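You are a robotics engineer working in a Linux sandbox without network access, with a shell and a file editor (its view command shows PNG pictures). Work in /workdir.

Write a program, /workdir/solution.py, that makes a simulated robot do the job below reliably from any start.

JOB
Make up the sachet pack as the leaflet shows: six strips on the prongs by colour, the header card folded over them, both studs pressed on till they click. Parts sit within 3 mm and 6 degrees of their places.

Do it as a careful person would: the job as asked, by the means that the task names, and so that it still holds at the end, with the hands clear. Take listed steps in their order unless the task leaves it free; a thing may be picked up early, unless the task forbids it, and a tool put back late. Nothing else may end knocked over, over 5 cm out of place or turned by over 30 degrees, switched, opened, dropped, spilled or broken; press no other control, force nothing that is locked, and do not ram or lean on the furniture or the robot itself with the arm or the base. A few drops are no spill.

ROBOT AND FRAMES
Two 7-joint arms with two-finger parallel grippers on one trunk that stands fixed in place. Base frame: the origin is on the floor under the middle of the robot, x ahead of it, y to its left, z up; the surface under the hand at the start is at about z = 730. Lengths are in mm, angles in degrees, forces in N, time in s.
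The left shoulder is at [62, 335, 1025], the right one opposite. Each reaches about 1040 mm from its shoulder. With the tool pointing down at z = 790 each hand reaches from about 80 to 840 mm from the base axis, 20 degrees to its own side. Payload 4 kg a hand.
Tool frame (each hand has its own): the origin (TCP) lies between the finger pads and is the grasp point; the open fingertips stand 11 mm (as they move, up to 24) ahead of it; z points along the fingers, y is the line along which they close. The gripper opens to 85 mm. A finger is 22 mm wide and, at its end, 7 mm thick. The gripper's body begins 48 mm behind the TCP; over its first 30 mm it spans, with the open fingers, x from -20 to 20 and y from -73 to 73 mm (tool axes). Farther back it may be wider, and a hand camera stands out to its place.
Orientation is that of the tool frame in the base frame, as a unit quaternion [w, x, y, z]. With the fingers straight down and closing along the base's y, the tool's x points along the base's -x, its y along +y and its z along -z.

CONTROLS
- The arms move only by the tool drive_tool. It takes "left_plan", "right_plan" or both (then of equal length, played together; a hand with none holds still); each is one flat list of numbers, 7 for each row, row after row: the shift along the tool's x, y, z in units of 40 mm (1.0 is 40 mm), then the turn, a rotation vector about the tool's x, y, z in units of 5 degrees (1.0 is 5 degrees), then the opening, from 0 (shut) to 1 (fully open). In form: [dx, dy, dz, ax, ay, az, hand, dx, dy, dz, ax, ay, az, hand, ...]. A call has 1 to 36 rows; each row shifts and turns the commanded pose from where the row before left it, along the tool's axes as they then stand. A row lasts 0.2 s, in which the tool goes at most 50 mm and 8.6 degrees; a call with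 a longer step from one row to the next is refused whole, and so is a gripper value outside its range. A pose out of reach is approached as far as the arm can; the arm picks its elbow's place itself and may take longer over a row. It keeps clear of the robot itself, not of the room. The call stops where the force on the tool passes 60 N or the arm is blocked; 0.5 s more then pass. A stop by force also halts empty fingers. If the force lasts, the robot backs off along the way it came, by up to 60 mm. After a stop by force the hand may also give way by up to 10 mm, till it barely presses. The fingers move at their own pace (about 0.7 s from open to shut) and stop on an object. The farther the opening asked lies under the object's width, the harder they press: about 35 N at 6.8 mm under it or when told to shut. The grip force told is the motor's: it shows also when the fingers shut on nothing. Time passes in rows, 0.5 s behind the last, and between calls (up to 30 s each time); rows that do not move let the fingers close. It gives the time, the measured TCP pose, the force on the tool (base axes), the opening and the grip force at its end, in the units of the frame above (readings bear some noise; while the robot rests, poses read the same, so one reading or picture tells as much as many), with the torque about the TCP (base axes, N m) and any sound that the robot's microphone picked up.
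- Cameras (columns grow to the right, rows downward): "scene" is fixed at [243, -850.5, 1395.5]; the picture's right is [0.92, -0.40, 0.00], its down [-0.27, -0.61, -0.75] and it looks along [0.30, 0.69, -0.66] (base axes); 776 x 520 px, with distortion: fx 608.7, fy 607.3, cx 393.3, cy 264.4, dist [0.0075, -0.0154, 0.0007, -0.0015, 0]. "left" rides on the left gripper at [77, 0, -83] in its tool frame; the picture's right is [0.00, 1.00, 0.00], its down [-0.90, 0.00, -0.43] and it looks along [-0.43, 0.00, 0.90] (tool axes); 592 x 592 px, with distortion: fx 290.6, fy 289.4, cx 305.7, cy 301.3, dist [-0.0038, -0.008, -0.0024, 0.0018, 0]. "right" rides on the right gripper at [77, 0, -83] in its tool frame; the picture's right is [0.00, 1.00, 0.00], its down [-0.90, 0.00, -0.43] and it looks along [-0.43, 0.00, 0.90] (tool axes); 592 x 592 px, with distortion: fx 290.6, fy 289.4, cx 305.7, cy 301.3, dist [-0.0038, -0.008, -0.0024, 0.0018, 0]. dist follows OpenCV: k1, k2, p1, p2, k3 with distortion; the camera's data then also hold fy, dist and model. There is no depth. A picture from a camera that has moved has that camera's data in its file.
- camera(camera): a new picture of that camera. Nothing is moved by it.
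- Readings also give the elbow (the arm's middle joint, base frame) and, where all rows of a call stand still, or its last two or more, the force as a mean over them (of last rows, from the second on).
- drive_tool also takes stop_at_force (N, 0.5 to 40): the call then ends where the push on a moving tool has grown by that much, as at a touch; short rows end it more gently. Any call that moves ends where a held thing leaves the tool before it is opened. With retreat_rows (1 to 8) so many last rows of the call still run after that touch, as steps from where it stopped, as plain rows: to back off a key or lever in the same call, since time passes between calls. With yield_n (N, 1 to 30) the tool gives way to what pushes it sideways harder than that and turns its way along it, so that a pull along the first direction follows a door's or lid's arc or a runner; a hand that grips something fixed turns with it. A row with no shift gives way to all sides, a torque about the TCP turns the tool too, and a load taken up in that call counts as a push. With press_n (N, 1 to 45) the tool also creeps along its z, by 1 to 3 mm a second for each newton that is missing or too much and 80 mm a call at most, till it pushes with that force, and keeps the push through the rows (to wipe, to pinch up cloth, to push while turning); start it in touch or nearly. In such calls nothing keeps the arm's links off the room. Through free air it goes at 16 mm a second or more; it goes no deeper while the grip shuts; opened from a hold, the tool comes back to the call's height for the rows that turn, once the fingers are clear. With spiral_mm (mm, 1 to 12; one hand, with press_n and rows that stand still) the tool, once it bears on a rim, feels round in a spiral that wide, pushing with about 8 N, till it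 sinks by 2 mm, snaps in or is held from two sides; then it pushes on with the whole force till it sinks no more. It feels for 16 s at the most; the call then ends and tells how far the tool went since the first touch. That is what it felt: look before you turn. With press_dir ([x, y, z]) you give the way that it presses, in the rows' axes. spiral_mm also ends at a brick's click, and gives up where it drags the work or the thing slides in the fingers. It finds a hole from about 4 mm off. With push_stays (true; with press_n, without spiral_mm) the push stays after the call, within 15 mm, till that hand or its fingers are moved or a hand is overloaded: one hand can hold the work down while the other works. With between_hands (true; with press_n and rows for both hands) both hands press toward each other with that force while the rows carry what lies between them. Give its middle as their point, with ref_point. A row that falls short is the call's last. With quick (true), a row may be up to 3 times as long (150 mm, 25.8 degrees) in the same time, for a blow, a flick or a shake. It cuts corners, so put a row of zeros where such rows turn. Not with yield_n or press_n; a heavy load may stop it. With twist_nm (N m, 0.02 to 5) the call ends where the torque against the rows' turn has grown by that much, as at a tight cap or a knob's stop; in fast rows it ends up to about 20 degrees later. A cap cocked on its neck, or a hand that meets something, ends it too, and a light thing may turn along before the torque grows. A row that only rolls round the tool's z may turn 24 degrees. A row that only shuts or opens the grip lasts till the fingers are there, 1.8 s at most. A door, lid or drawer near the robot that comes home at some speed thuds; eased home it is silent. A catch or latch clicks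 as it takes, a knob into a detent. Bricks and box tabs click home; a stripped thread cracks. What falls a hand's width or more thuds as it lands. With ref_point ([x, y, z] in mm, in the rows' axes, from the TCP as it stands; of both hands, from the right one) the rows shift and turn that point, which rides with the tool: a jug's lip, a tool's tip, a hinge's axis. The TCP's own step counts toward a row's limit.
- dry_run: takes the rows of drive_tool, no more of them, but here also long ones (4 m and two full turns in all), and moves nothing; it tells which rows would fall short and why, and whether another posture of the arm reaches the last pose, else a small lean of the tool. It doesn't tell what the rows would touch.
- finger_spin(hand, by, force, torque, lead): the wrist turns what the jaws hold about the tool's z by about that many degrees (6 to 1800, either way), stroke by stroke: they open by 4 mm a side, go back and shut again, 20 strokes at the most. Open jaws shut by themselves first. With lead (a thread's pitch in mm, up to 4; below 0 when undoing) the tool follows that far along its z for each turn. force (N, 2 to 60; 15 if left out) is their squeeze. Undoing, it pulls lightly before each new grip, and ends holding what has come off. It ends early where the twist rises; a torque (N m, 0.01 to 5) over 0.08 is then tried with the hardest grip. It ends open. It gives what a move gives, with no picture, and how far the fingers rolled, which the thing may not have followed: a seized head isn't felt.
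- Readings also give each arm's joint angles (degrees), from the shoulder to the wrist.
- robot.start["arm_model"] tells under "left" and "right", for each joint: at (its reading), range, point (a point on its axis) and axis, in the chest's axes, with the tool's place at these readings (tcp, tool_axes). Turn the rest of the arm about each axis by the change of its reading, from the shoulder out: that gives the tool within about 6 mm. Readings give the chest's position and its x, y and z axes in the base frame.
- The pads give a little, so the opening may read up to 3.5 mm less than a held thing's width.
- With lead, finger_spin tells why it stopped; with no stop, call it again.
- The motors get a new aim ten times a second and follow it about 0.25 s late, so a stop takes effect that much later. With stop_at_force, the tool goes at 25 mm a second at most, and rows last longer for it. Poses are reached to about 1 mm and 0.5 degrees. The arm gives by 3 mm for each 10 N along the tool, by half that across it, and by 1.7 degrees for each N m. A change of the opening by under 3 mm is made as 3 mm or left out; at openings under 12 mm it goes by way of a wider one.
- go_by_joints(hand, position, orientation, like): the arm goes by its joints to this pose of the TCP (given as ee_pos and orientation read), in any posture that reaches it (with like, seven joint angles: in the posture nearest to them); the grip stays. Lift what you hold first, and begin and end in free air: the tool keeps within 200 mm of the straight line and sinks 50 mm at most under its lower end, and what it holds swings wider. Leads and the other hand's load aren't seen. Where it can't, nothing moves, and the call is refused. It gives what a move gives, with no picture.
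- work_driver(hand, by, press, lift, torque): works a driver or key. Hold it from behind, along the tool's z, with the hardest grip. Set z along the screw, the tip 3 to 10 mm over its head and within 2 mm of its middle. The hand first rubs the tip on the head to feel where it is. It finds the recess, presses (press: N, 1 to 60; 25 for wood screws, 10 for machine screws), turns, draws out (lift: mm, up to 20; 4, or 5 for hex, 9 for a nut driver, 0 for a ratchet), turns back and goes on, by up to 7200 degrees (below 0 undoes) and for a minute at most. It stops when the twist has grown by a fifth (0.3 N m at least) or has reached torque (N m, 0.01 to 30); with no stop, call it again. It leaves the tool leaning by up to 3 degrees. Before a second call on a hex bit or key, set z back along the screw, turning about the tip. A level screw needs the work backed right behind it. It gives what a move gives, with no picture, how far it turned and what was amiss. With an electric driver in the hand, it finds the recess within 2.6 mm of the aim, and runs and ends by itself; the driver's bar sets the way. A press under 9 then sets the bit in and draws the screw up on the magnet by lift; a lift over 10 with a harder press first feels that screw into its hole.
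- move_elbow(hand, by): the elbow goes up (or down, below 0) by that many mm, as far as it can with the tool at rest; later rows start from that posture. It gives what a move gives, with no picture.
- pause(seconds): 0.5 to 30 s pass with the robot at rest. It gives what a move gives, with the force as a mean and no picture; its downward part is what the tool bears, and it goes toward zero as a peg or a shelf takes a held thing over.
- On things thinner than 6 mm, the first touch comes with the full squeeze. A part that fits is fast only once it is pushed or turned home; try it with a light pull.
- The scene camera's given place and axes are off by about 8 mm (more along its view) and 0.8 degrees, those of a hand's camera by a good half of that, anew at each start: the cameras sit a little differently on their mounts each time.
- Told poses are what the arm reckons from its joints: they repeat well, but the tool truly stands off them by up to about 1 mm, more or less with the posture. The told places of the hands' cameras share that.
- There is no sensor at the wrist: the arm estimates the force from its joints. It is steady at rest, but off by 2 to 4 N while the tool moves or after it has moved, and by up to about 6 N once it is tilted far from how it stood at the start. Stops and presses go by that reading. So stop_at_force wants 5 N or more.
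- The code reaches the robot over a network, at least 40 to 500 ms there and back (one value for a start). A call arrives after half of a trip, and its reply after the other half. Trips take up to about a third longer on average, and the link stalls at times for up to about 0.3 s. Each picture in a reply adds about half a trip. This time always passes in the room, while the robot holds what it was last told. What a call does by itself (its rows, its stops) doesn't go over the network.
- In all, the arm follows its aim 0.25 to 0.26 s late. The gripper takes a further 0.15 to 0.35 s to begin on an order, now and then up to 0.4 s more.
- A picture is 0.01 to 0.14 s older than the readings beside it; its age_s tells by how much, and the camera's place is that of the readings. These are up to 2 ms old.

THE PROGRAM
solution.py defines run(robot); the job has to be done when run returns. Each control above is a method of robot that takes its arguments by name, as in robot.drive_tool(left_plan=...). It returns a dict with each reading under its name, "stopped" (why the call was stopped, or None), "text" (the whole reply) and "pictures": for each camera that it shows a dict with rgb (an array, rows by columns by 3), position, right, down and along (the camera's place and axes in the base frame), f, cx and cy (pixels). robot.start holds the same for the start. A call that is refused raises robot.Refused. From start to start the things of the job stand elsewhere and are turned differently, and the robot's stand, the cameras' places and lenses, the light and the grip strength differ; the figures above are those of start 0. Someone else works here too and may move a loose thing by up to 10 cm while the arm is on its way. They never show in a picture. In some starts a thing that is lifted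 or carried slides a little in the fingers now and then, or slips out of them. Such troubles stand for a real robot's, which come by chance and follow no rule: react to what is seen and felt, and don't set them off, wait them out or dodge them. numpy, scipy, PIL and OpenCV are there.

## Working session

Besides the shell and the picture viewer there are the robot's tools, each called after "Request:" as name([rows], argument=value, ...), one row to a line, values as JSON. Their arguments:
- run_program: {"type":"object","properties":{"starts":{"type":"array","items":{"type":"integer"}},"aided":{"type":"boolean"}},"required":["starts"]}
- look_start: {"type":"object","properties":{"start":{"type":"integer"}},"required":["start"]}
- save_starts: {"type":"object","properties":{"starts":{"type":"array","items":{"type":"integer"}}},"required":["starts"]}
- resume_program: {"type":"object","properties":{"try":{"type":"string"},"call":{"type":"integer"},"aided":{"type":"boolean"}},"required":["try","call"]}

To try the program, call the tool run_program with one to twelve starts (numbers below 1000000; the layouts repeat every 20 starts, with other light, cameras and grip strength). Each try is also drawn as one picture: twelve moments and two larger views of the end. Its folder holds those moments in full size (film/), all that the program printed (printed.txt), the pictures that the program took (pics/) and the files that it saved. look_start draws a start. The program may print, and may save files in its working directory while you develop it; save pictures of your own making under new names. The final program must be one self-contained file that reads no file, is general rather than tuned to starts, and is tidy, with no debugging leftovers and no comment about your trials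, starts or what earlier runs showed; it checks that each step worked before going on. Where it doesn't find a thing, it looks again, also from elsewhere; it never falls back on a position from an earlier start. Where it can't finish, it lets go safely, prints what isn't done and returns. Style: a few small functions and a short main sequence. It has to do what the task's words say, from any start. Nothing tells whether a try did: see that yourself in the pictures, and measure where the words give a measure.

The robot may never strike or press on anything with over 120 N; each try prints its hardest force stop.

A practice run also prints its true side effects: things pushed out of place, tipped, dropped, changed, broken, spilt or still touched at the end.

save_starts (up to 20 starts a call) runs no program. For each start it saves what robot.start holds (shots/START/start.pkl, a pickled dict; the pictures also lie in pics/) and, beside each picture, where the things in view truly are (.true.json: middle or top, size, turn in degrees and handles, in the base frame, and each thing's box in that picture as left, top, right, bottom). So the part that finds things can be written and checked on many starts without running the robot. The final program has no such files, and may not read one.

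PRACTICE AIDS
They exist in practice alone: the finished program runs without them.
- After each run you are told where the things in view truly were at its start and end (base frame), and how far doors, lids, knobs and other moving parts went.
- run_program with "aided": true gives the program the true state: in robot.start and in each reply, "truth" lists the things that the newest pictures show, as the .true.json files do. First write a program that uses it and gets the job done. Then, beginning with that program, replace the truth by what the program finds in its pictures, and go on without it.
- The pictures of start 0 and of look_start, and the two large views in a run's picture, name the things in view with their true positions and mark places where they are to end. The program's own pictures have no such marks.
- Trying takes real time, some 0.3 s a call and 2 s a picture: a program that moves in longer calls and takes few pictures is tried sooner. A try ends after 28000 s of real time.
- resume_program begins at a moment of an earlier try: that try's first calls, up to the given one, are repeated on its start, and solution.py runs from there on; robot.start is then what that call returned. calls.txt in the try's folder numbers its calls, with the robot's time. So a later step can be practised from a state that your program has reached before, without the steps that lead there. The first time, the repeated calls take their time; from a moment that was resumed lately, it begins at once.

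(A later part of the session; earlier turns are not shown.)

```bash
cd /workdir; sed -n 1,420p dev/act.py
```

```text
def dark_spot(view, frame):
    """The pixel in the middle of the dark spot near the frame's origin."""
    points, colours = view.patch(frame, 28, 28, 0.25)
    weight = np.maximum(0.8 * np.median(colours.mean(2)) - colours.mean(2), 0) + 1e-9
    return view.pixels((points * weight[..., None]).sum((0, 1)) / weight.sum())


def tint(colours):
    """Green and blue against red, which shadows hardly change."""
    return np.log(colours[..., 1:] / colours[..., :1])


def filling(view, strip, half_width=9):
    return np.median(view.patch(join(strip, pose(-28)), 12, half_width, 1)[1], axis=(0, 1))


def colour_of(view, strip, half_width=9):
    red, green, blue = filling(view, strip, half_width)
    return 'chilli' if red > 1.7 * green else 'turmeric' if green > 1.8 * blue else 'pepper'


# ---------------------------------------------------------------- the robot

FLIP = np.diag([-1.0, 1.0, -1.0])
LEFT, RIGHT = 1, -1
TRIES = 15


class Trouble(Exception):
    """A step that could not be done."""


class Miss(Trouble):
    """A step that went wrong and may be tried again."""


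def expect(condition, otherwise):
    if not condition:
        raise Miss(otherwise)


class Hand:
    """One arm. With the fingers down and closing along y, its frame is parallel to the base's."""

    def __init__(self, job, side):
        self.job, self.side, self.aim = job, side, 85

    def read(self, name):
        return self.job.reading[f'{self.side}_{name}']

    def now(self):
        w, x, y, z = self.read('orientation')
        return np.r_[self.read('ee_pos'), angles_of(Rotation.from_quat([x, y, z, w]).as_matrix() @ FLIP)]

    def play(self, rows, **options):
        for first in range(0, len(rows), 36):
            plan = [float(value) for row in rows[first:first + 36] for value in (*row, self.aim / 85)]
            self.job.reading = self.job.robot.drive_tool(**{f'{self.side}_plan': plan}, **options)
            if self.job.reading['stopped']:
                expect('left the tool' not in self.job.reading['stopped'], 'the part slipped out of the fingers')
                break

    def rows(self, way, step):
        """Rows that lead through the poses, turning the wrist the way round that it has room for."""
        way, rows = np.array([self.now(), *way]), []
        way[:, 3] = (way[:, 3] + 305) % 360 - 305
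        for start, end in zip(way, way[1:]):
            count = max(np.linalg.norm((end - start)[:3]) / step, np.linalg.norm((end - start)[3:]) / 7.5)
            stops = np.linspace(start, end, int(count) + 2)
            for move in map(within, stops, stops[1:]):
                twist = Rotation.from_matrix(turn(move[3:])).as_rotvec(degrees=True)
                rows.append([*FLIP @ move[:3] / 40, *FLIP @ twist / 5])
        return rows

    def feel(self, *way, step=5, force=8):
        """Goes through the poses until it touches something; tells how far from the last it ended."""
        self.play(self.rows(way, step), stop_at_force=force)
        return np.linalg.norm((self.now() - way[-1])[:3])

    def go(self, *way, step=40, opening=None):
        self.aim = self.aim if opening is None else opening
        for _ in range(3):
            self.play(self.rows(way, step))
            if self.job.reading['stopped']:
                break
            if np.linalg.norm((self.now() - way[-1])[:3]) < 3:
                return
            way = way[-1:]
        raise Miss(f'the {self.side} arm did not get through')

    def settle(self, goal):
        """Goes to the goal slowly, and makes up for what is missing."""
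        for _ in range(3):
            if apart(self.now(), goal) > 0.7 or abs(self.now() - goal)[2] > 4:
                self.go(goal, step=6)

    def travel(self, goal, height, opening=None):
        """Goes up to the height, across, and down to the goal."""
        start, height = self.now(), max(height, goal[2])
        if start[2] < height - 5:
            self.go(pose(*start[:2], height, *start[3:]), step=20)
        self.go(pose(*goal[:2], height, *goal[3:]), goal, step=25 if self.holds() else 40, opening=opening)

    def grip(self, opening):
        self.aim = opening
        self.play([[0] * 6])

    def holds(self, width=None):
        """Whether the fingers are stopped by something, of about that width if one is given."""
        opening = self.read('opening')
        return opening > self.aim + 1.6 and opening > 8 and abs(opening - (width or opening)) < 2

    def press(self, force, *way, toward=(0, 0, -1), **options):
        """Presses in that direction, sliding through the poses meanwhile."""
        toward = FLIP @ turn(self.now()[3:]).T @ toward
        self.play(self.rows(way, 3) + [[0] * 6] * 3, press_n=force, press_dir=list(toward / np.linalg.norm(toward)),
                  **options)


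class Job:
    """The robot's latest reading and what it has found out."""

    def __init__(self, robot):
        self.robot, self.reading = robot, robot.start
        self.left, self.right = Hand(self, 'left'), Hand(self, 'right')
        self.mount, self.card, self.wood = pose(), None, None
        self.hung, self.folded, self.fastened = {LEFT: 0, RIGHT: 0}, False, []
        self.loose_studs = []

    def look(self):
        return View(self.robot.camera(camera='right')['pictures']['right'], self.mount)

    def place(self, *local, **angles):
        """A pose given in the card's frame."""
        return join(self.card, pose(*local, **angles))

    def views(self, lookouts, opening=None):
        for lookout in lookouts:
            self.right.travel(self.place(*lookout), CARD_Z + CLEAR, opening)
            yield self.look()


# ---------------------------------------------------------------- the card

CARD_Z = 755                      # the card's face, 25 mm over the table; heights below count from it
TABLE, BOARD, RAIL, STACK_Z, COVER_Z = -25, -15, -3, 12, 14.5
CLEAR = 85                        # a hand at this height passes over everything on the board
PRONG_X, PRONG_Y = 4, 26
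RAILS = PRONG_Y, 125, 193, 261
HOLES = pose(46.9, -26), pose(46.9, 26)
COLOURS = 'pepper', 'turmeric', 'chilli'
LEFT_REST, RIGHT_REST = pose(400, 330, 1050), pose(430, -250, 1050)
RIGHT_POSTURE = [-30, 25, -65, 90, 22, 82, 143]
OVER_CARD = 20, 0, 85


def obstacles(job):
    """What stands on the table, as boxes: middle x and y, half sizes and top."""
    board, cradle, block = (-71, 0, 180, 450, BOARD), (-2, 0, 21, 54, 0), (25, 0, 20, 11, 0)
    boxes = [board, cradle, block, (0, 0, 19, 46, COVER_Z) if job.folded else (43, 0, 25, 45, 0)]
    for side, count in job.hung.items():
        wall, prong = (-2, side * 50, 17, 3, 3), (PRONG_X, side * PRONG_Y, 2, 2, 22)
        boxes += [(-100, side * y, 90, 10, RAIL) for y in RAILS] + [wall] + [prong] * (not job.folded)
        boxes += [(-76, side * PRONG_Y, 88, 15, 4 * count)] * (count > 0)
    return np.array(boxes + [(-76, 0, 96, 46, STACK_Z)] * (job.hung[RIGHT] == 3))


def ground(job, frame, points=((0, 0, 0),)):
    """The height of the highest thing under each of the frame's points."""
    boxes, points = obstacles(job), at(within(job.card, frame), points)[:, None, :2]
    return np.where((abs(points - boxes[:, :2]) < boxes[:, 2:4]).all(2), boxes[:, 4], TABLE).max(1)


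def unwind(job):
    """Takes the right arm up and into its usual posture."""
    job.right.travel(RIGHT_REST, RIGHT_REST[2])
    job.reading = job.robot.go_by_joints(hand='right', position=list(RIGHT_REST[:3]), orientation=[0, 0, 1, 0],
                                         like=RIGHT_POSTURE)


def card_holes(view, near, size, yaws=(0,)):
    """The open card's pose and the pixels of its two holes, or None."""
    for guess in search(view, OPEN_CARD, near, size, yaws, cell=2)[:3]:
        card = fit(view, OPEN_CARD, guess, pose(5, 5, 8, 3))
        if match(view, OPEN_CARD, card) > 0.7:
            return card, np.array([dark_spot(view, join(card, hole)) for hole in HOLES])
    return None


def find_card(job):
    for shift in pose(), pose(-60, 130), pose(-60, -200), pose(60, 0, 40):
        job.right.go(RIGHT_REST + shift)
        view = job.look()
        found = card_holes(view, pose(480, RIGHT_REST[1] + shift[1], CARD_Z), (220, 350), range(-32, 33, 4))
        if found:
            job.card = pose(*found[0][:2], CARD_Z, found[0][3])
            job.wood = np.median(tint(view.patch(job.place(-60, 0, BOARD), 30, 30, 3)[1]), axis=(0, 1))
            return
    raise Trouble('the card was not found')


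def solve_card(job, sightings, mount_play):
    """Sets the card's pose and the camera's mount from sightings of the holes; gives the worst miss in pixels."""
    def unpack(change):
        return job.card + pose(*change[:2], 0, change[2]), job.mount * (mount_play == 0) + change[3:] * mount_play

    def misses(change):
        card, mount = unpack(change)
        holes = at(card, np.array(HOLES)[:, :3])
        return np.r_[np.ravel([view.pixels(holes, mount) - pixels for view, pixels in sightings]), 0.3 * change[3:]]

    answer = least_squares(misses, np.zeros(9))
    job.card, job.mount = unpack(answer.x)
    return abs(answer.fun[:-6]).max()


def calibrate(job):
    """Looks at the card from several sides to learn where it is and how the camera sits on the hand."""
    lookouts = [(20, 0, 165), (20, 0, 75, 40), (20, 0, 75, -40), (20, 0, 75, -110), (70, 50, 75), (70, -50, 75),
                (0, 0, 55)]
    for _ in range(2):
        sightings = []
        for view in job.views(lookouts):
            found = card_holes(view, job.card, (30, 30))
            if found:
                sightings.append((view, found[1]))
                miss = solve_card(job, sightings, pose(5, 5, 8, 0.6, 0.6, 0.6))
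        LOG('calibrate', len(sightings), miss, job.mount, job.card)
        if len(sightings) >= 6 and miss < 1.5:
            return
        find_card(job)
    raise Trouble('the card could not be measured')


def follow_card(job, view):
    """Measures the open card again, as it has some play in its cradle."""
    before = job.card
    miss = solve_card(job, [(view, np.array([dark_spot(view, join(job.card, hole)) for hole in HOLES]))], pose())
    if miss > 1.5 or match(view, OPEN_CARD, job.card) < 0.4:
        job.card = before
    LOG('follow', miss, match(view, OPEN_CARD, job.card), job.card)


# ---------------------------------------------------------------- the strips

STRIP_PLAY = pose(5, 5, 8, 4, 6, 4)
STRIP_WIDTH = 30.5
STRIP_LOOKOUTS = [(-60, 0, 290), *[(-40, side * y, 190) for y in (170, 60, 270) for side in (LEFT, RIGHT)],
                  (-160, 0, 230)]
LANES = np.array([-295, -227, -159, -86, 86, 159, 227, 295])      # the bare board between the rails
FINGERTIPS = [(x, side * y, -23) for x in range(-12, 13, 3) for y in range(13, 30, 2) for side in (LEFT, RIGHT)]


def next_place(job, side):
    """Where the next strip on that prong has to lie."""
    return job.place(PRONG_X, side * PRONG_Y, 2.3 + 4 * job.hung[side])


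def is_head(job, view, strip, colour):
    """Whether a strip of that colour ends here in its white tab, with no further sachet ahead."""
    tab = view.colours(at(strip, [[(x, y, 0) for x in (-5, 0, 2, 5)] for y in (-6, 6)]))
    ahead = join(strip, pose(40))
    return (colour_of(view, strip) == colour and np.quantile(tint(tab)[..., 1], 0.2) > job.wood[1] + 0.15
            and np.quantile(tab[..., 2], 0.2) > 1.4 * filling(view, strip)[2]
            and (colour_of(view, ahead) != colour or match(view, SACHET, ahead) < 0.25))


def fit_strip(view, guess):
    """The strip's pose near the guess, lying level or leaning on a rail."""
    strip = fit(view, STRIP, guess, STRIP_PLAY)
    for roll in -25, 25:
        if match(view, STRIP, strip) < 0.8:
            leaning = fit(view, STRIP, np.r_[guess[:5], roll], STRIP_PLAY, (5, 3, 1.5, 1))
            if match(view, STRIP, leaning) > match(view, STRIP, strip) + 0.1:
                strip = leaning
    return strip


def strips_in(job, view, near, size, yaws, colour):
    """The poses of the strips of that colour, each with its origin in its hole, the clearest first."""
    level = pose(*near[:2], np.clip(near[2], CARD_Z + BOARD, CARD_Z + 14), near[3])
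    guesses = [near] + search(view, STRIP_SIGNS, level, size, yaws)
    fits = [fit_strip(view, guess) for guess in guesses if is_head(job, view, guess, colour)]
    strips = []
    for strip in sorted(fits, key=lambda strip: -match(view, STRIP, strip)):
        if (match(view, STRIP, strip) > 0.55 and is_head(job, view, strip, colour)
                and all(apart(strip, other) > 20 for other in strips)):
            strips.append(strip)
    return strips


def settled(job, view, strip):
    """The strip's pose refined with its height known, if it lies flat on what is under it."""
    height = CARD_Z + 2 + ground(job, strip, [(x, y, 0) for x in (-40, -15) for y in (-10, 0, 10)]).max()
    if abs(strip[2] - height - 1) < 3.5 and max(abs(strip[4:])) < 3:
        return fit(view, STRIP, pose(*strip[:2], height, strip[3]), pose(3, 3, 0, 3))
    return strip


def find_stray(job, views, colour, known):
    """The middle of one more strip of that colour, or None. It is told by its seals, which also show on edge."""
    middles = [middle for view in views
               for middle in search(view, SEALS, job.place(-70), (100, 330), range(-40, 41, 5), cell=2, least=0.7)
               if all(colour_of(view, join(middle, pose(x)), 1) == colour for x in (8, 48))
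               and all(abs(within(strip, middle)[1]) > 16 for strip in known)]
    sightings = [sum(apart(middle, other) < 15 for other in middles) for middle in middles]
    return middles[np.argmax(sightings)] if max(sightings, default=0) > 1 else None


def tip_over(job, middle):
    """Pinches a strip that stands on edge, and lays it down beside the pack."""
    hand, side = job.right, np.sign(within(job.card, middle)[1])
    grip = middle + pose(z=max(*ground(job, middle, FINGERTIPS), RAIL + 4) + 25)
    hand.travel(grip + pose(z=30), CARD_Z + CLEAR, opening=44)
    hand.feel(grip)
    hand.grip(1.5)
    LOG('stray', within(job.card, middle), within(job.card, hand.now())[2], hand.read('opening'))
    goal = join(job.place(-105, 74 * side, 2, roll=-45 * side), pose(z=27))
    hand.travel(goal + pose(z=25), CARD_Z + 75)
    hand.feel(goal)
    hand.grip(20)
    hand.go(join(hand.now(), pose(z=40)), step=10)


def find_strip(job, colour, side):
    """The loose strip of that colour that lies best for the prong on that side."""
    hung, strips, views = [next_place(job, LEFT)] * (side == RIGHT), [], []
    for view in job.views(STRIP_LOOKOUTS):
        views.append(view)
        for strip in strips_in(job, view, job.place(-70, 0, -4), (190, 430), range(0, 360, 5), colour):
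            if all(apart(strip, other) > 15 for other in hung + strips):
                strips.append(strip)
        if len(hung + strips) >= 2:
            break
    else:
        stray = find_stray(job, views, colour, hung + strips)
        if stray is not None:
            tip_over(job, stray)
            raise Miss(f'a {colour} strip does not lie flat')
    expect(strips, f'a {colour} strip was not found')
    return min(strips, key=lambda strip: abs(within(job.card, strip)[1] - 130 * side))


def strip_grip(job, strip):
    """The grip on the strip's first sachet that gets the most of both edges between the fingertips, or None."""
    best, most = None, 2
    for x, lean in product((-34, -28, -22, -16), (1, 0.5, 0)):
        grip = join(np.r_[at(strip, (x, 0, 0)), strip[3], strip[4:] * lean], pose(z=16))
        grip[2] += max(0, *(CARD_Z + 1 + ground(job, grip, FINGERTIPS) - at(grip, FINGERTIPS)[:, 2]))
        depth = 23 + at(within(grip, strip), [(x, 15, 2), (x, -15, 2)])[:, 2].min()
        if depth > most:
            best, most = grip, depth + 1 if depth < 5 else np.inf
    return best


def approach_strip(job, strip, colour):
    """Brings the open fingers round the strip's first sachet. Gives the strip's pose and whether they got there."""
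    hand = job.right
    hand.travel(join(pose(*strip[:4]), pose(-10, 0, 86)), CARD_Z + CLEAR, opening=42)
    for lift, size in (18, 25), (0, 8):
        view = job.look()
        found = strips_in(job, view, strip, (size, size), range(-20, 21, 5), colour)
        expect(found, 'the strip is no longer where it was')
        strip = settled(job, view, found[0])
        grip = strip_grip(job, strip)
        LOG('strip', within(job.card, strip), match(view, STRIP, strip), None if grip is None else within(strip, grip))
        if grip is None or hand.feel(join(grip, pose(z=lift)), step=8) > 3.5:
            return strip, False
    if job.reading['stopped']:
        hand.go(hand.now() + pose(z=1), step=2)
    return strip, True


def way_out(strip):
    """The poses through which a hemmed-in strip can slide to a freer place, all in the card's frame."""
    x, y, _, yaw = strip[:4]
    if abs(y) > 40:
        lane, yaw = LANES[abs(LANES - y).argmin()], yaw - np.clip(yaw, -15, 15)
        return [pose(x, lane, 0, yaw), pose(48 if abs(x - 48) > 8 else 70, lane, 0, yaw)]
    would_pull_card = np.hypot(x - PRONG_X, abs(y) - PRONG_Y) < 7
    would_sink_between_rails = abs(y) < 12 and x < 25
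    return [] if would_pull_card or would_sink_between_rails else [join(pose(x, y, 0, yaw), pose(-25))]


def drag_strip(job, strip, way):
    """Slides the strip through these poses with a fingertip on its second sachet."""
    hand, start = job.right, join(pose(*strip[:2], CARD_Z, strip[3]), pose(-68))
    hand.travel(start + pose(z=60), CARD_Z + 60)
    hand.grip(0)
    hand.feel(start + pose(z=BOARD + 24), step=4, force=5)
    height = hand.now()[2] - CARD_Z
    LOG('drag', within(job.card, strip), height, way[-1])
    hand.press(7, *[join(job.place(*spot), pose(-68, 0, height)) for spot in way])


def pick_strip(job, strip, colour):
    """Takes the strip by the edges of its first sachet. Gives its pose in the hand and the camera's bias."""
    hand = job.right
    strip, round_it = approach_strip(job, strip, colour)
    if round_it:
        hand.grip(32)
        hand.grip(27)
        view = job.look()
        seen = fit(view, STRIP, strip, STRIP_PLAY)
        LOG('gripped', hand.read('opening'), match(view, STRIP, seen))
        if hand.holds(STRIP_WIDTH) and match(view, STRIP, seen) > 0.5:
            strip = settled(job, view, seen)
            LOG('held', within(hand.now(), strip), within(seen, strip))
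            return within(hand.now(), strip), within(seen, strip)
        hand.grip(38)
    way = way_out(within(job.card, strip))
    if way:
        drag_strip(job, strip, way)
    raise Miss('the fingers did not get the strip')


def held_strip(job, held, bias):
    """The strip's pose in the hand as it is seen now, for it may have slid."""
```

```bash
cd /workdir; sed -n '421,$p' dev/act.py; cat dev/tail.py; cat dev/brief.sh; cat dev/mk.sh
```

```text
    view, hand = job.look(), job.right.now()
    for guess in [join(hand, held)] + search(view, STRIP_SIGNS, join(hand, held), (15, 5), (-5, 0, 5))[:2]:
        seen = fit(view, STRIP, guess, pose(4, 1, 4, 3, 8, 3))
        LOG('  in hand', within(hand, join(seen, bias)), match(view, STRIP, seen))
        if match(view, STRIP, seen) > 0.62:
            return within(hand, join(seen, bias))
    return held


def carry_strip(job, held, spot):
    """Lifts the strip clear and lays its tail down toward the spot."""
    hand, goal = job.right, join(spot, inverse(held))
    lifted = hand.now()
    lifted[2] = CARD_Z + 152
    ways = ([lifted], [np.r_[at(goal, (-72, 0, 0))[:2], lifted[2], goal[3:]]],
            [join(goal, pose(x, 0, z)) for x, z in ((-72, 113), (-33, 82), (-12, 50), (0, 30))])
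    for way, step in zip(ways, (25, 25, 15)):
        hand.go(*way, step=step)
        expect(hand.holds(STRIP_WIDTH), 'the strip slipped out of the fingers')


def thread_strip(job, held, spot):
    """Lowers the strip's hole over the prong till the fingertips are just over the pack, and lets go."""
    hand, goal = job.right, join(spot, inverse(held))
    hand.settle(goal + pose(z=27))
    goal[2] = max(goal[2] + 1.5, spot[2] + 21.5)
    hand.feel(goal, step=4, force=6)
    hand.grip(38)


def look_at_prongs(job):
    view = next(job.views([OVER_CARD], opening=85))
    follow_card(job, view)
    return view


def on_prong(view, spot, colour, askew):
    strip = fit(view, STRIP, spot, pose(3, 3, 0, 3), (5, 3, 1.5, 1))
    off = within(spot, strip)
    LOG('on prong', off, match(view, STRIP, strip), colour_of(view, strip))
    return (match(view, STRIP, strip) > 0.6 and colour_of(view, strip) == colour
            and np.linalg.norm(off[:2]) < 2.4 and abs(off[3]) < askew)


def hang_strip(job, colour, side):
    strip = find_strip(job, colour, side)
    if apart(strip, next_place(job, side)) > 8 or not on_prong(look_at_prongs(job), next_place(job, side), colour, 7):
        held, bias = pick_strip(job, strip, colour)
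        carry_strip(job, held, next_place(job, side))
        thread_strip(job, held_strip(job, held, bias), next_place(job, side))
        expect(on_prong(look_at_prongs(job), next_place(job, side), colour, 7), 'the strip is not on its prong')
    job.hung[side] += 1


def straighten(job):
    """Shuts the fingers on the edges of each stack, which brings its strips into line."""
    hand = job.right
    for side in LEFT, RIGHT:
        grip = job.place(-38, side * PRONG_Y, 22)
        hand.travel(grip + pose(z=28), CARD_Z + 60, opening=49)
        expect(hand.feel(grip) < 3, 'the fingers did not get round the strips')
        hand.grip(27)
        LOG('comb', hand.read('opening'), hand.read('force'))
        expect(hand.holds(STRIP_WIDTH), 'the strips did not come into line')
        hand.grip(40)
    view = look_at_prongs(job)
    expect(all(on_prong(view, next_place(job, side) - pose(z=4), COLOURS[count - 1], 3)
               for side, count in job.hung.items()), 'a strip is not in its place')


# ---------------------------------------------------------------- the fold

LEAD = 0.5                        # the flap is pinned this far ahead of its place, as it creeps back when let go
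DOWN_AND_IN = 0, -0.3, -1         # pressing so, the leaning finger doesn't tip the card over its edge


def by_point(job, point, roll, *places):
    """Poses of a rolled hand that bring one point of its fingers to these places on the card."""
    return [join(job.place(*place, roll=roll), pose(*np.negative(point))) for place in places]


def swing(radius, y, z, angles):
    """Places on an arc round the card's first crease."""
    return [(18 + radius * np.cos(angle), y, z + radius * np.sin(angle)) for angle in np.radians(angles)]


def raise_flap(job):
    """The open left hand's lower finger goes under the flap from the side and stands it up."""
    hand, finger = job.left, ((-11, 42.5, -11), -50)
    hand.go(*by_point(job, *finger, (20, 250, 195), (52, 90, 45)), opening=85)
    hand.go(*by_point(job, *finger, (52, 60, 12)), step=15)
    expect(hand.feel(*by_point(job, *finger, (52, 38, -7)), step=6) < 3, 'the finger did not get under the flap')
    hand.go(*by_point(job, *finger, *swing(34, 38, -6.5, range(10, 101, 10))), step=7)
    hand.go(*by_point(job, *finger, (60, 38, 29), (70, 60, 35)), step=7)
    hand.go(*by_point(job, *finger, (70, 80, 75)), opening=0)


def lay_flap(job):
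    """The shut left hand sweeps the flap over the prongs and keeps it down."""
    hand, finger = job.left, ((-11, 7, -24), -50)
    hand.go(*by_point(job, *finger, (58, 50, 31)))
    hand.go(*by_point(job, *finger, (56, 36, 29)), step=10)
    hand.go(*by_point(job, *finger, *swing(50, 36, -10, range(50, 91, 10)),
                      *swing(26, 36, COVER_Z, range(100, 181, 10))), step=4)
    hand.press(7, toward=DOWN_AND_IN, push_stays=True)


def measure_pack(job):
    """Measures the folded card anew. Gives how far the flap lies ahead of its place over the card's back."""
    view = next(job.views([(10, -PRONG_Y, CLEAR)], opening=42))
    cover = fit(view, COVER, job.place(0, 0, COVER_Z), pose(3, 3, 0, 2))
    expect(match(view, COVER, cover) > 0.6, 'the flap is not down')
    cover, back = within(job.card, cover), within(job.card, fit(view, CARD_BACK, job.card, pose(3), (2, 1, 1)))
    job.card = job.place(back[0], cover[1], 0, cover[3])
    LOG('cover', cover[0] - back[0], cover, back[0])
    LOG('card', job.card)
    return cover[0] - back[0]


def fold(job):
    """Folds the card while the right hand holds it down; the left hand stays on the flap."""
    above, touch = by_point(job, (11, -7, -24), 30, (-23, PRONG_Y, 45), (-23, PRONG_Y, 16))
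    job.right.travel(above, CARD_Z + CLEAR, opening=0)
    job.right.go(touch, step=10)
    job.right.press(12, push_stays=True)
    raise_flap(job)
    lay_flap(job)
    job.folded = True
    job.right.go(job.right.now() + pose(-5, -5, 25), step=8)
    for _ in range(6):
        missing = LEAD - measure_pack(job)
        if abs(missing) < 0.4:
            break
        job.left.press(8, job.left.now() + pose(*turn(job.card[3:]) @ [missing, 0, 0]), toward=DOWN_AND_IN,
                       push_stays=True)


def leave_flap(job):
    start = job.left.now()
    job.left.go(start + pose(0, 5, 10), step=4)
    job.left.go(start + pose(-20, 85, 90), LEFT_REST)


# ---------------------------------------------------------------- the studs

STUD_WIDTH = 14.5
STUD_FACE = 10.5                  # the height of a stud's shoulder, which is what the camera sees as its rim
STUD_GRIP = 17
STUD_SEAT = 25.5
RIGHT_LOOKOUTS = (55, -110, 145), (55, -30, 190), (-80, -150, 220), (55, -220, 145)
STUD_LOOKOUTS = (55, 0, 190), (55, 130, 145), *RIGHT_LOOKOUTS, (-80, 150, 220), (55, 240, 145)


def seat(job, side):
    return job.place(PRONG_X, side * PRONG_Y, STUD_SEAT)


def round_spots(job, view, near, size):
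    """Round spots of a stud's size that are greyer than the board and not green."""
    points, colours = view.patch(near, *size, 1)
    green, blue = cv2.split(cv2.GaussianBlur(tint(colours), (0, 0), 1) - job.wood)
    grey = cv2.morphologyEx(np.uint8((blue > 0.14) & (green < 0.27)), cv2.MORPH_OPEN,
                            cv2.getStructuringElement(cv2.MORPH_ELLIPSE, (11, 11)))
    _, labels, stats, _ = cv2.connectedComponentsWithStats(grey)
    depth = cv2.distanceTransform(grey, cv2.DIST_L2, 5)
    for label in np.flatnonzero((130 < stats[:, 4]) & (stats[:, 4] < 400)):
        middle = np.unravel_index((depth * (labels == label)).argmax(), depth.shape)
        if stats[label, 4] < 6 * depth[middle] ** 2 and all(abs(np.subtract(middle, size)) < np.subtract(size, 7)):
            yield pose(*points[middle], job.card[3])


def studs_in(job, view, near, size):
    """The loose studs in view, each at the height of what it stands on; heights like near's are tried first."""
    studs, face = [], CARD_Z + STUD_FACE
    for level in sorted((COVER_Z, STACK_Z, 0, RAIL, BOARD, TABLE), key=lambda level: abs(face + level - near[2])):
        for spot in round_spots(job, view, pose(*near[:2], face + level, near[3]), size):
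            new = all(np.linalg.norm(view.pixels(spot[:3]) - view.pixels(other[:3])) > 8 for other in studs)
            if new and ground(job, spot) == level and view.clear_of_fingers(spot[:3]):
                studs.append(fit(view, STUD, spot, pose(3, 3)))
                LOG('  stud', within(job.card, studs[-1])[:3])
    return [stud for stud in studs if (job.folded or ground(job, stud) < 0)
            and all(apart(stud, seat(job, side)) > 8 for side in job.fastened)]


def stud_at(job, view, stud):
    green, blue = cv2.split(tint(view.patch(stud, 4, 4, 1)[1]) - job.wood)
    LOG('  stud at', float(np.quantile(green, 0.75)), float(np.quantile(blue, 0.25)))
    return np.quantile(blue, 0.25) > 0.08 and np.quantile(green, 0.75) < 0.25


def find_studs(job, lookouts, count, wanted=lambda job, stud: True):
    """Looks from one place after another till it has seen that many loose studs of the wanted kind."""
    job.loose_studs, spots = [], []
    for view in job.views(lookouts, opening=85):
        for stud in studs_in(job, view, job.place(-57, 0, STUD_SEAT), (192, 430)):
            may_be_glare = ground(job, stud) == STACK_Z and all(apart(stud, spot) > 4 for spot in spots)
            spots.append(stud)
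            if not may_be_glare and all(apart(stud, other) > 10 for other in job.loose_studs):
                job.loose_studs.append(stud)
        studs = [stud for stud in job.loose_studs if wanted(job, stud)]
        if len(studs) >= count:
            break
    return studs


def finger_room(job, stud, yaw):
    """How far the fingers stay from everything else when they come down on the stud at that yaw."""
    fingers = [(x, y, 0) for x in (-11, 0, 11) for y in (-24, -14, 14, 24)]
    points = at(within(job.card, pose(*stud[:3], job.card[3] + yaw)), fingers)[:, None, :2]
    others = [other for other in job.loose_studs + [seat(job, LEFT), seat(job, RIGHT)] if apart(other, stud) > 8]
    boxes = np.array([*obstacles(job), *[(*within(job.card, other)[:2], 8, 8, other[2] - CARD_Z) for other in others]])
    boxes = boxes[boxes[:, 4] > ground(job, stud) + 1]
    return (abs(points - boxes[:, :2]) - boxes[:, 2:4]).max(2).min()


def pick_stud(job, stud):
    """Takes the stud by its sides. Gives its pose in the hand."""
    hand = job.right
    yaw = job.card[3] + max((0, -20, 20, -45, 45, -70, -90, -110), key=lambda yaw: min(finger_room(job, stud, yaw), 3))
    hand.travel(pose(*stud[:2], max(stud[2] + 60, CARD_Z + 75), yaw), CARD_Z + CLEAR, opening=28)
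    found = studs_in(job, job.look(), stud, (35, 35))
    expect(found, 'the stud is no longer where it was')
    stud = pose(*min(found, key=lambda other: apart(other, stud))[:3], yaw)
    hand.go(stud + pose(z=STUD_GRIP + 18), step=15)
    expect(stud_at(job, job.look(), stud), 'the stud is no longer where it was')
    expect(hand.feel(stud + pose(z=STUD_GRIP)) < 2.5, 'something is in the way of the fingers')
    hand.grip(0)
    expect(hand.holds(STUD_WIDTH), 'the fingers did not get the stud')
    return within(hand.now(), stud) * [1, 0, 1, 0, 0, 0]


def free_spot(job):
    """A place for a stud on the board, to the right of the card."""
    return max((job.place(60, y, BOARD + STUD_FACE) for y in (-110, -150, -190)),
               key=lambda spot: min([40] + [apart(spot, stud) for stud in job.loose_studs]))


def put_stud_aside(job):
    spot = free_spot(job)
    job.right.travel(spot + pose(z=STUD_GRIP + 12), CARD_Z + 67)
    job.right.feel(spot + pose(z=STUD_GRIP - 1), step=3, force=6)
    job.right.grip(28)


def press_stud(job, held, side):
    """Presses the held stud on the prong till it clicks."""
    hand = job.right
    hand.travel(join(seat(job, side) + pose(z=24), inverse(held)), CARD_Z + 67)
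    expect(hand.holds(STUD_WIDTH), 'the stud slipped out of the fingers')
    view = job.look()
    seen = fit(view, HELD_STUD, join(hand.now(), held), pose(3, 1))
    shift, held = within(hand.now(), seen) - held, within(hand.now(), seen)
    LOG('held stud', held, shift, match(view, HELD_STUD, seen))
    expect(match(view, HELD_STUD, seen) > 0.6 and abs(shift[0] + 0.5) < 1.7, 'the stud has shifted in the fingers')
    hand.settle(join(seat(job, side) + pose(z=10), inverse(held)))
    hand.feel(join(seat(job, side) + pose(z=2), inverse(held)), step=2)
    for search_width in {}, {'spiral_mm': 4}:
        if 'snap' not in job.reading['text']:
            hand.press(20, **search_width)
    LOG('pressed', within(seat(job, side), join(hand.now(), held)))
    expect('snap' in job.reading['text'], 'the stud did not click')
    job.fastened.append(side)
    hand.grip(26)


def fasten(job, stud, side):
    held = pick_stud(job, stud)
    try:
        press_stud(job, held, side)
    finally:
        if job.right.holds():
            put_stud_aside(job)


def in_reach(job, stud):
    """Whether the right hand can get at the stud while the left one is on the flap."""
    return within(job.card, stud)[1] < -10


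def arrange_studs(job):
    """Sees to it that no stud is in the left finger's way and that one is in reach."""
    for _ in range(3):
        studs = find_studs(job, STUD_LOOKOUTS, 2)
        expect(studs, 'no stud was found')
        in_the_way = [stud for stud in studs if all(abs(within(job.card, stud)[:2] - (63, 45)) < (23, 28))]
        if not in_the_way and any(in_reach(job, stud) for stud in studs):
            return
        pick_stud(job, (in_the_way or studs)[0])
        put_stud_aside(job)
    raise Miss('the studs could not be moved out of the way')


def first_stud(job):
    for stud in find_studs(job, RIGHT_LOOKOUTS, 1, in_reach)[:1]:
        fasten(job, stud, RIGHT)


def close_card(job):
    """Folds the card and pins the flap with the first stud before it can spring back."""
    insist(arrange_studs, job)
    try:
        fold(job)
        insist(first_stud, job)
    finally:
        leave_flap(job)
        job.folded = bool(job.fastened)
    expect(job.fastened, 'no stud was in reach')


def second_stud(job):
    measure_pack(job)
    studs = find_studs(job, STUD_LOOKOUTS, 1)
    expect(studs, 'the second stud was not found')
    fasten(job, studs[0], LEFT)


def check_pack(job):
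    lead = measure_pack(job)
    LOG('final', lead)
    expect(abs(lead) < 3, 'the flap is not in its place')
    view = job.look()
    expect(all(stud_at(job, view, seat(job, side)) for side in (LEFT, RIGHT)), 'a stud is not on its prong')


# ---------------------------------------------------------------- the job

def let_go(job):
    """Sets down what the right hand may hold, and takes that hand away."""
    hand = job.right
    if hand.holds():
        hand.feel(pose(*hand.now()[:2], CARD_Z + BOARD + 25, hand.now()[3]))
        hand.grip(hand.read('opening') + 10)
    unwind(job)


def insist(step, job, *details):
    """Does a step, and starts it afresh when it goes wrong."""
    for _ in range(TRIES):
        try:
            return step(job, *details)
        except Miss as miss:
            reason = miss
            LOG('RETRY', miss)
            let_go(job)
    raise Trouble(reason)


def get_ready(job):
    job.left.go(LEFT_REST)
    unwind(job)
    find_card(job)
    calibrate(job)


def run(robot):
    job = Job(robot)
    steps = [('finding the card', get_ready)]
    for colour in COLOURS:
        steps += [(f'the left {colour} strip', hang_strip, colour, LEFT),
                  (f'the right {colour} strip', hang_strip, colour, RIGHT), (f'lining up the {colour}', straighten)]
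    steps += [('the fold with the first stud', close_card), ('the second stud', second_stud),
              ('the last check', check_pack)]
    try:
        while steps:
            _, step, *details = steps[0]
            insist(step, job, *details)
            del steps[0]
    except (Trouble, robot.Refused) as trouble:
        LOG('NOT DONE', trouble)
        print(f'Stopped, as {trouble}. Not done:', ', '.join(step[0] for step in steps))
    let_go(job)


# ---- dev only
import pickle, traceback, random
np.set_printoptions(precision=2, suppress=True, linewidth=200)
INJECT = dict(strip=0.6, stud=0.5)
_log = []
class _Proxy:
    def __init__(s, robot):
        s.r, s.start, s.Refused, s.calls = robot, robot.start, robot.Refused, []
        s.fuse, s.holding, s.rng = None, False, random.Random()
    def inject(s, kw):
        plan = np.reshape(kw['right_plan'], (-1, 7)).copy()
        if s.fuse is None or len(kw) > 1 or not plan[:, :6].any():
            return kw, False
        if s.fuse >= len(plan):
            s.fuse -= len(plan); return kw, False
        k, s.fuse = s.fuse, None
        plan = plan[:k + 3]; plan[k:, 6] = (s.width + 1.3) / 85
        return dict(right_plan=[float(v) for v in plan.ravel()]), True
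    def __getattr__(s, name):
        def call(**kw):
            dropped = False
            if 'right_plan' in kw: kw, dropped = s.inject(kw)
            try:
                out = getattr(s.r, name)(**kw)
            except Exception as e:
                s.calls.append(dict(name=name, kw=kw, text='EXC %r' % e)); LOG('EXC', name, e); raise
            if dropped: out['stopped'] = 'INJECTED: the held thing left the tool'
            s.calls.append(dict({k: v for k, v in out.items() if k != 'pictures'}, name=name, kw=kw))
            if 'right_plan' in kw:
                w = out['right_opening']
                holding = w > 10 and w > kw['right_plan'][-1] * 85 + 1.8 and not dropped
                if holding and not s.holding:
                    kind = 'strip' if w > 25 else 'stud'
                    s.width = w
                    s.fuse = s.rng.randrange(2, 22 if kind == 'strip' else 14) if s.rng.random() < INJECT[kind] else None
                if not holding: s.fuse = None
                s.holding = holding
            extra = [x for x in out['text'].split('\n') if x.startswith('heard')]
            if extra or out['stopped']: LOG('   *', extra, out['stopped'], out.get('right_ee_pos'))
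            return out
        return call
def LOG(*a):
    _log.append('%d ' % (len(_P.calls) if _P else 0) + ' '.join(('%.2f' % x) if isinstance(x, float) else str(x) for x in a))
_P = None
_run = run
def run(robot):
    global _P
    _P = _Proxy(robot); _log.clear()
    try:
        _run(_P)
    except Exception:
        LOG(traceback.format_exc()); print(traceback.format_exc()[-600:])
    open('log.txt', 'w').write('\n'.join(_log) + '\n')
    pickle.dump(_P.calls, open('calls.pkl', 'wb'))
    print('retries', sum('RETRY' in l for l in _log), 'injected', sum('INJECTED' in l for l in _log))
for d in "$@"; do echo "== $d"; grep -E "INJECTED|RETRY|NOT DONE|GAVE|EXC|Error|drag|final|\* .*stopped" runs/$d/log.txt | sed -e 's/INJECTED: the held thing left the tool/INJ/' -e 's/  */ /g' -e 's/; the commanded pose[^[]*/ /' -e 's/(right hand)//' -e 's/the force on the tool changed by as much as was asked/touch/' | grep -v "RETRY the part slipped" | cut -c1-150; done
cd /workdir; cat dev/see.py dev/act.py dev/tail.py > solution.py; cp solution.py dev/sol.py; python -c "import solution"
```

```bash
cd /workdir; cp dev/act.py dev/act_v3.py; cp dev/see.py dev/see_v3.py
sed -i 's/product((-34, -28, -22, -16), (1, 0.5, 0))/product((-34, -28, -38, -22, -16), (1, 0.5, 0))/' dev/act.py
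sed -i 's/^INJECT = .*/INJECT = dict(strip=0.4, stud=0.5)/' dev/tail.py; sh dev/mk.sh; cat dev/rp.py; cat dev/drops.py; cat dev/calls.py; ls runs | tail -20
```

```text
"""Replay helpers: pictures of a run by call number."""
import sys, glob, json, pickle, re, numpy as np, cv2
sys.path.insert(0, '/workdir/dev')
import sol
from sol import *
from dbg import top, sheet
class Run:
    def __init__(s, name):
        s.dir = name if '/' in name else '/workdir/runs/' + name
        s.calls = pickle.load(open(s.dir + '/calls.pkl', 'rb'))
        s.log = open(s.dir + '/log.txt').read().split('\n')
        s.cams = [i + 1 for i, c in enumerate(s.calls) if c['name'] == 'camera']
        files = sorted(f for f in glob.glob(s.dir + '/pics/*.png') if '/000_' not in f)
        s.files = dict(zip(s.cams, files[-len(s.cams):]))
        l = [l for l in s.log if ' calibrate ' in l]
        s.mount = s.vecs(l[-1])[0] if l else pose()
    @staticmethod
    def vecs(l): return [np.array(v.split(), float) for v in re.findall(r'\[([-\d. e+]+)\]', l)]
    def card(s, call):
        l = [l for l in s.log if (' calibrate ' in l or ' follow ' in l or ' card ' in l[:12]) and int(l.split()[0]) <= call]
        return s.vecs(l[-1])[-1]
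    def at(s, word): return [int(l.split()[0]) for l in s.log if word in l]
    def pic(s, call):
        f = s.files[call]
        p = json.load(open(f[:-3] + 'json')); p = {k: np.array(v) if isinstance(v, list) else v for k, v in p.items()}
        p['rgb'] = cv2.imread(f)[:, :, ::-1].copy()
        return p
    def view(s, call): return View(s.pic(call), s.mount)
    def truth(s, call, pat=''): return [t for t in s.calls[call - 1].get('truth', []) if pat in t['name']]
def mkjob(r, call, hung=(0, 0), folded=False):
    class R: start = {}
    j = Job(R); j.mount, j.card = r.mount, r.card(call); j.hung = {LEFT: hung[0], RIGHT: hung[1]}; j.folded = folded
    v = View(r.pic(r.cams[0]), pose())
    j.wood = np.median(tint(v.patch(j.place(-60, 0, BOARD), 30, 30, 3)[1]), axis=(0, 1))
    return j
import sys; sys.path.insert(0,'/workdir/dev')
from rp import *
ims=[];lab=[]
for s in sys.argv[1:]:
    r=Run(s)
    for call in r.at('left the tool'):
        if r.calls[call-1]['right_opening']<24: continue
        c=[c for c in r.cams if c>call][:1]
        if not c: continue
        v=r.view(c[0]); card=r.card(call)
        h=within(card,pose(*r.calls[call-1]['right_ee_pos']))[:3]
        y=np.clip(h[1],-170,170)
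        ims.append(top(v,join(card,pose(0,y,-4)),-220,100,-130,130,s=0.62)); lab.append('%s.%s %d'%(s[1:3],s[9:],call))
sheet('v/a.png',ims,8,lab)
import pickle,sys,numpy as np
C=pickle.load(open(sys.argv[1]+'/calls.pkl','rb'))
a,b=int(sys.argv[2]),int(sys.argv[3]); pat=sys.argv[4] if len(sys.argv)>4 else None
for i in range(a,min(b,len(C))+1):
    c=C[i-1]; kw=c['kw']
    side='left' if 'left_plan' in kw else 'right'
    o=[i,c['name'],{k:(len(v)//7 if k.endswith('plan') else v) for k,v in kw.items() if k!='press_dir'}]
    if side+'_ee_pos' in c: o+=[c['time'],c[side+'_ee_pos'],'f',c[side+'_force'],'op',c[side+'_opening'],c['stopped'],[x for x in c['text'].split('\n') if not x.startswith(('left_','right_','time','chest','left joints','right joints'))]]
    print(*o)
    if pat and c['name']=='camera':
        for t in c.get('truth',[]):
            if pat in t['name'] and 'sachet of' not in t['name']: print('        ',t['name'],t['centre'],t.get('yaw'),t.get('tilt'),t.get('now'))
015_start38
015_start42
016_start0
016_start3
016_start4
016_start9
017_start0
017_start3
017_start4
017_start9
018_start21
018_start28
018_start42
018_start50
019_start1
019_start2
019_start5
019_start6
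019_start7
019_start8
```

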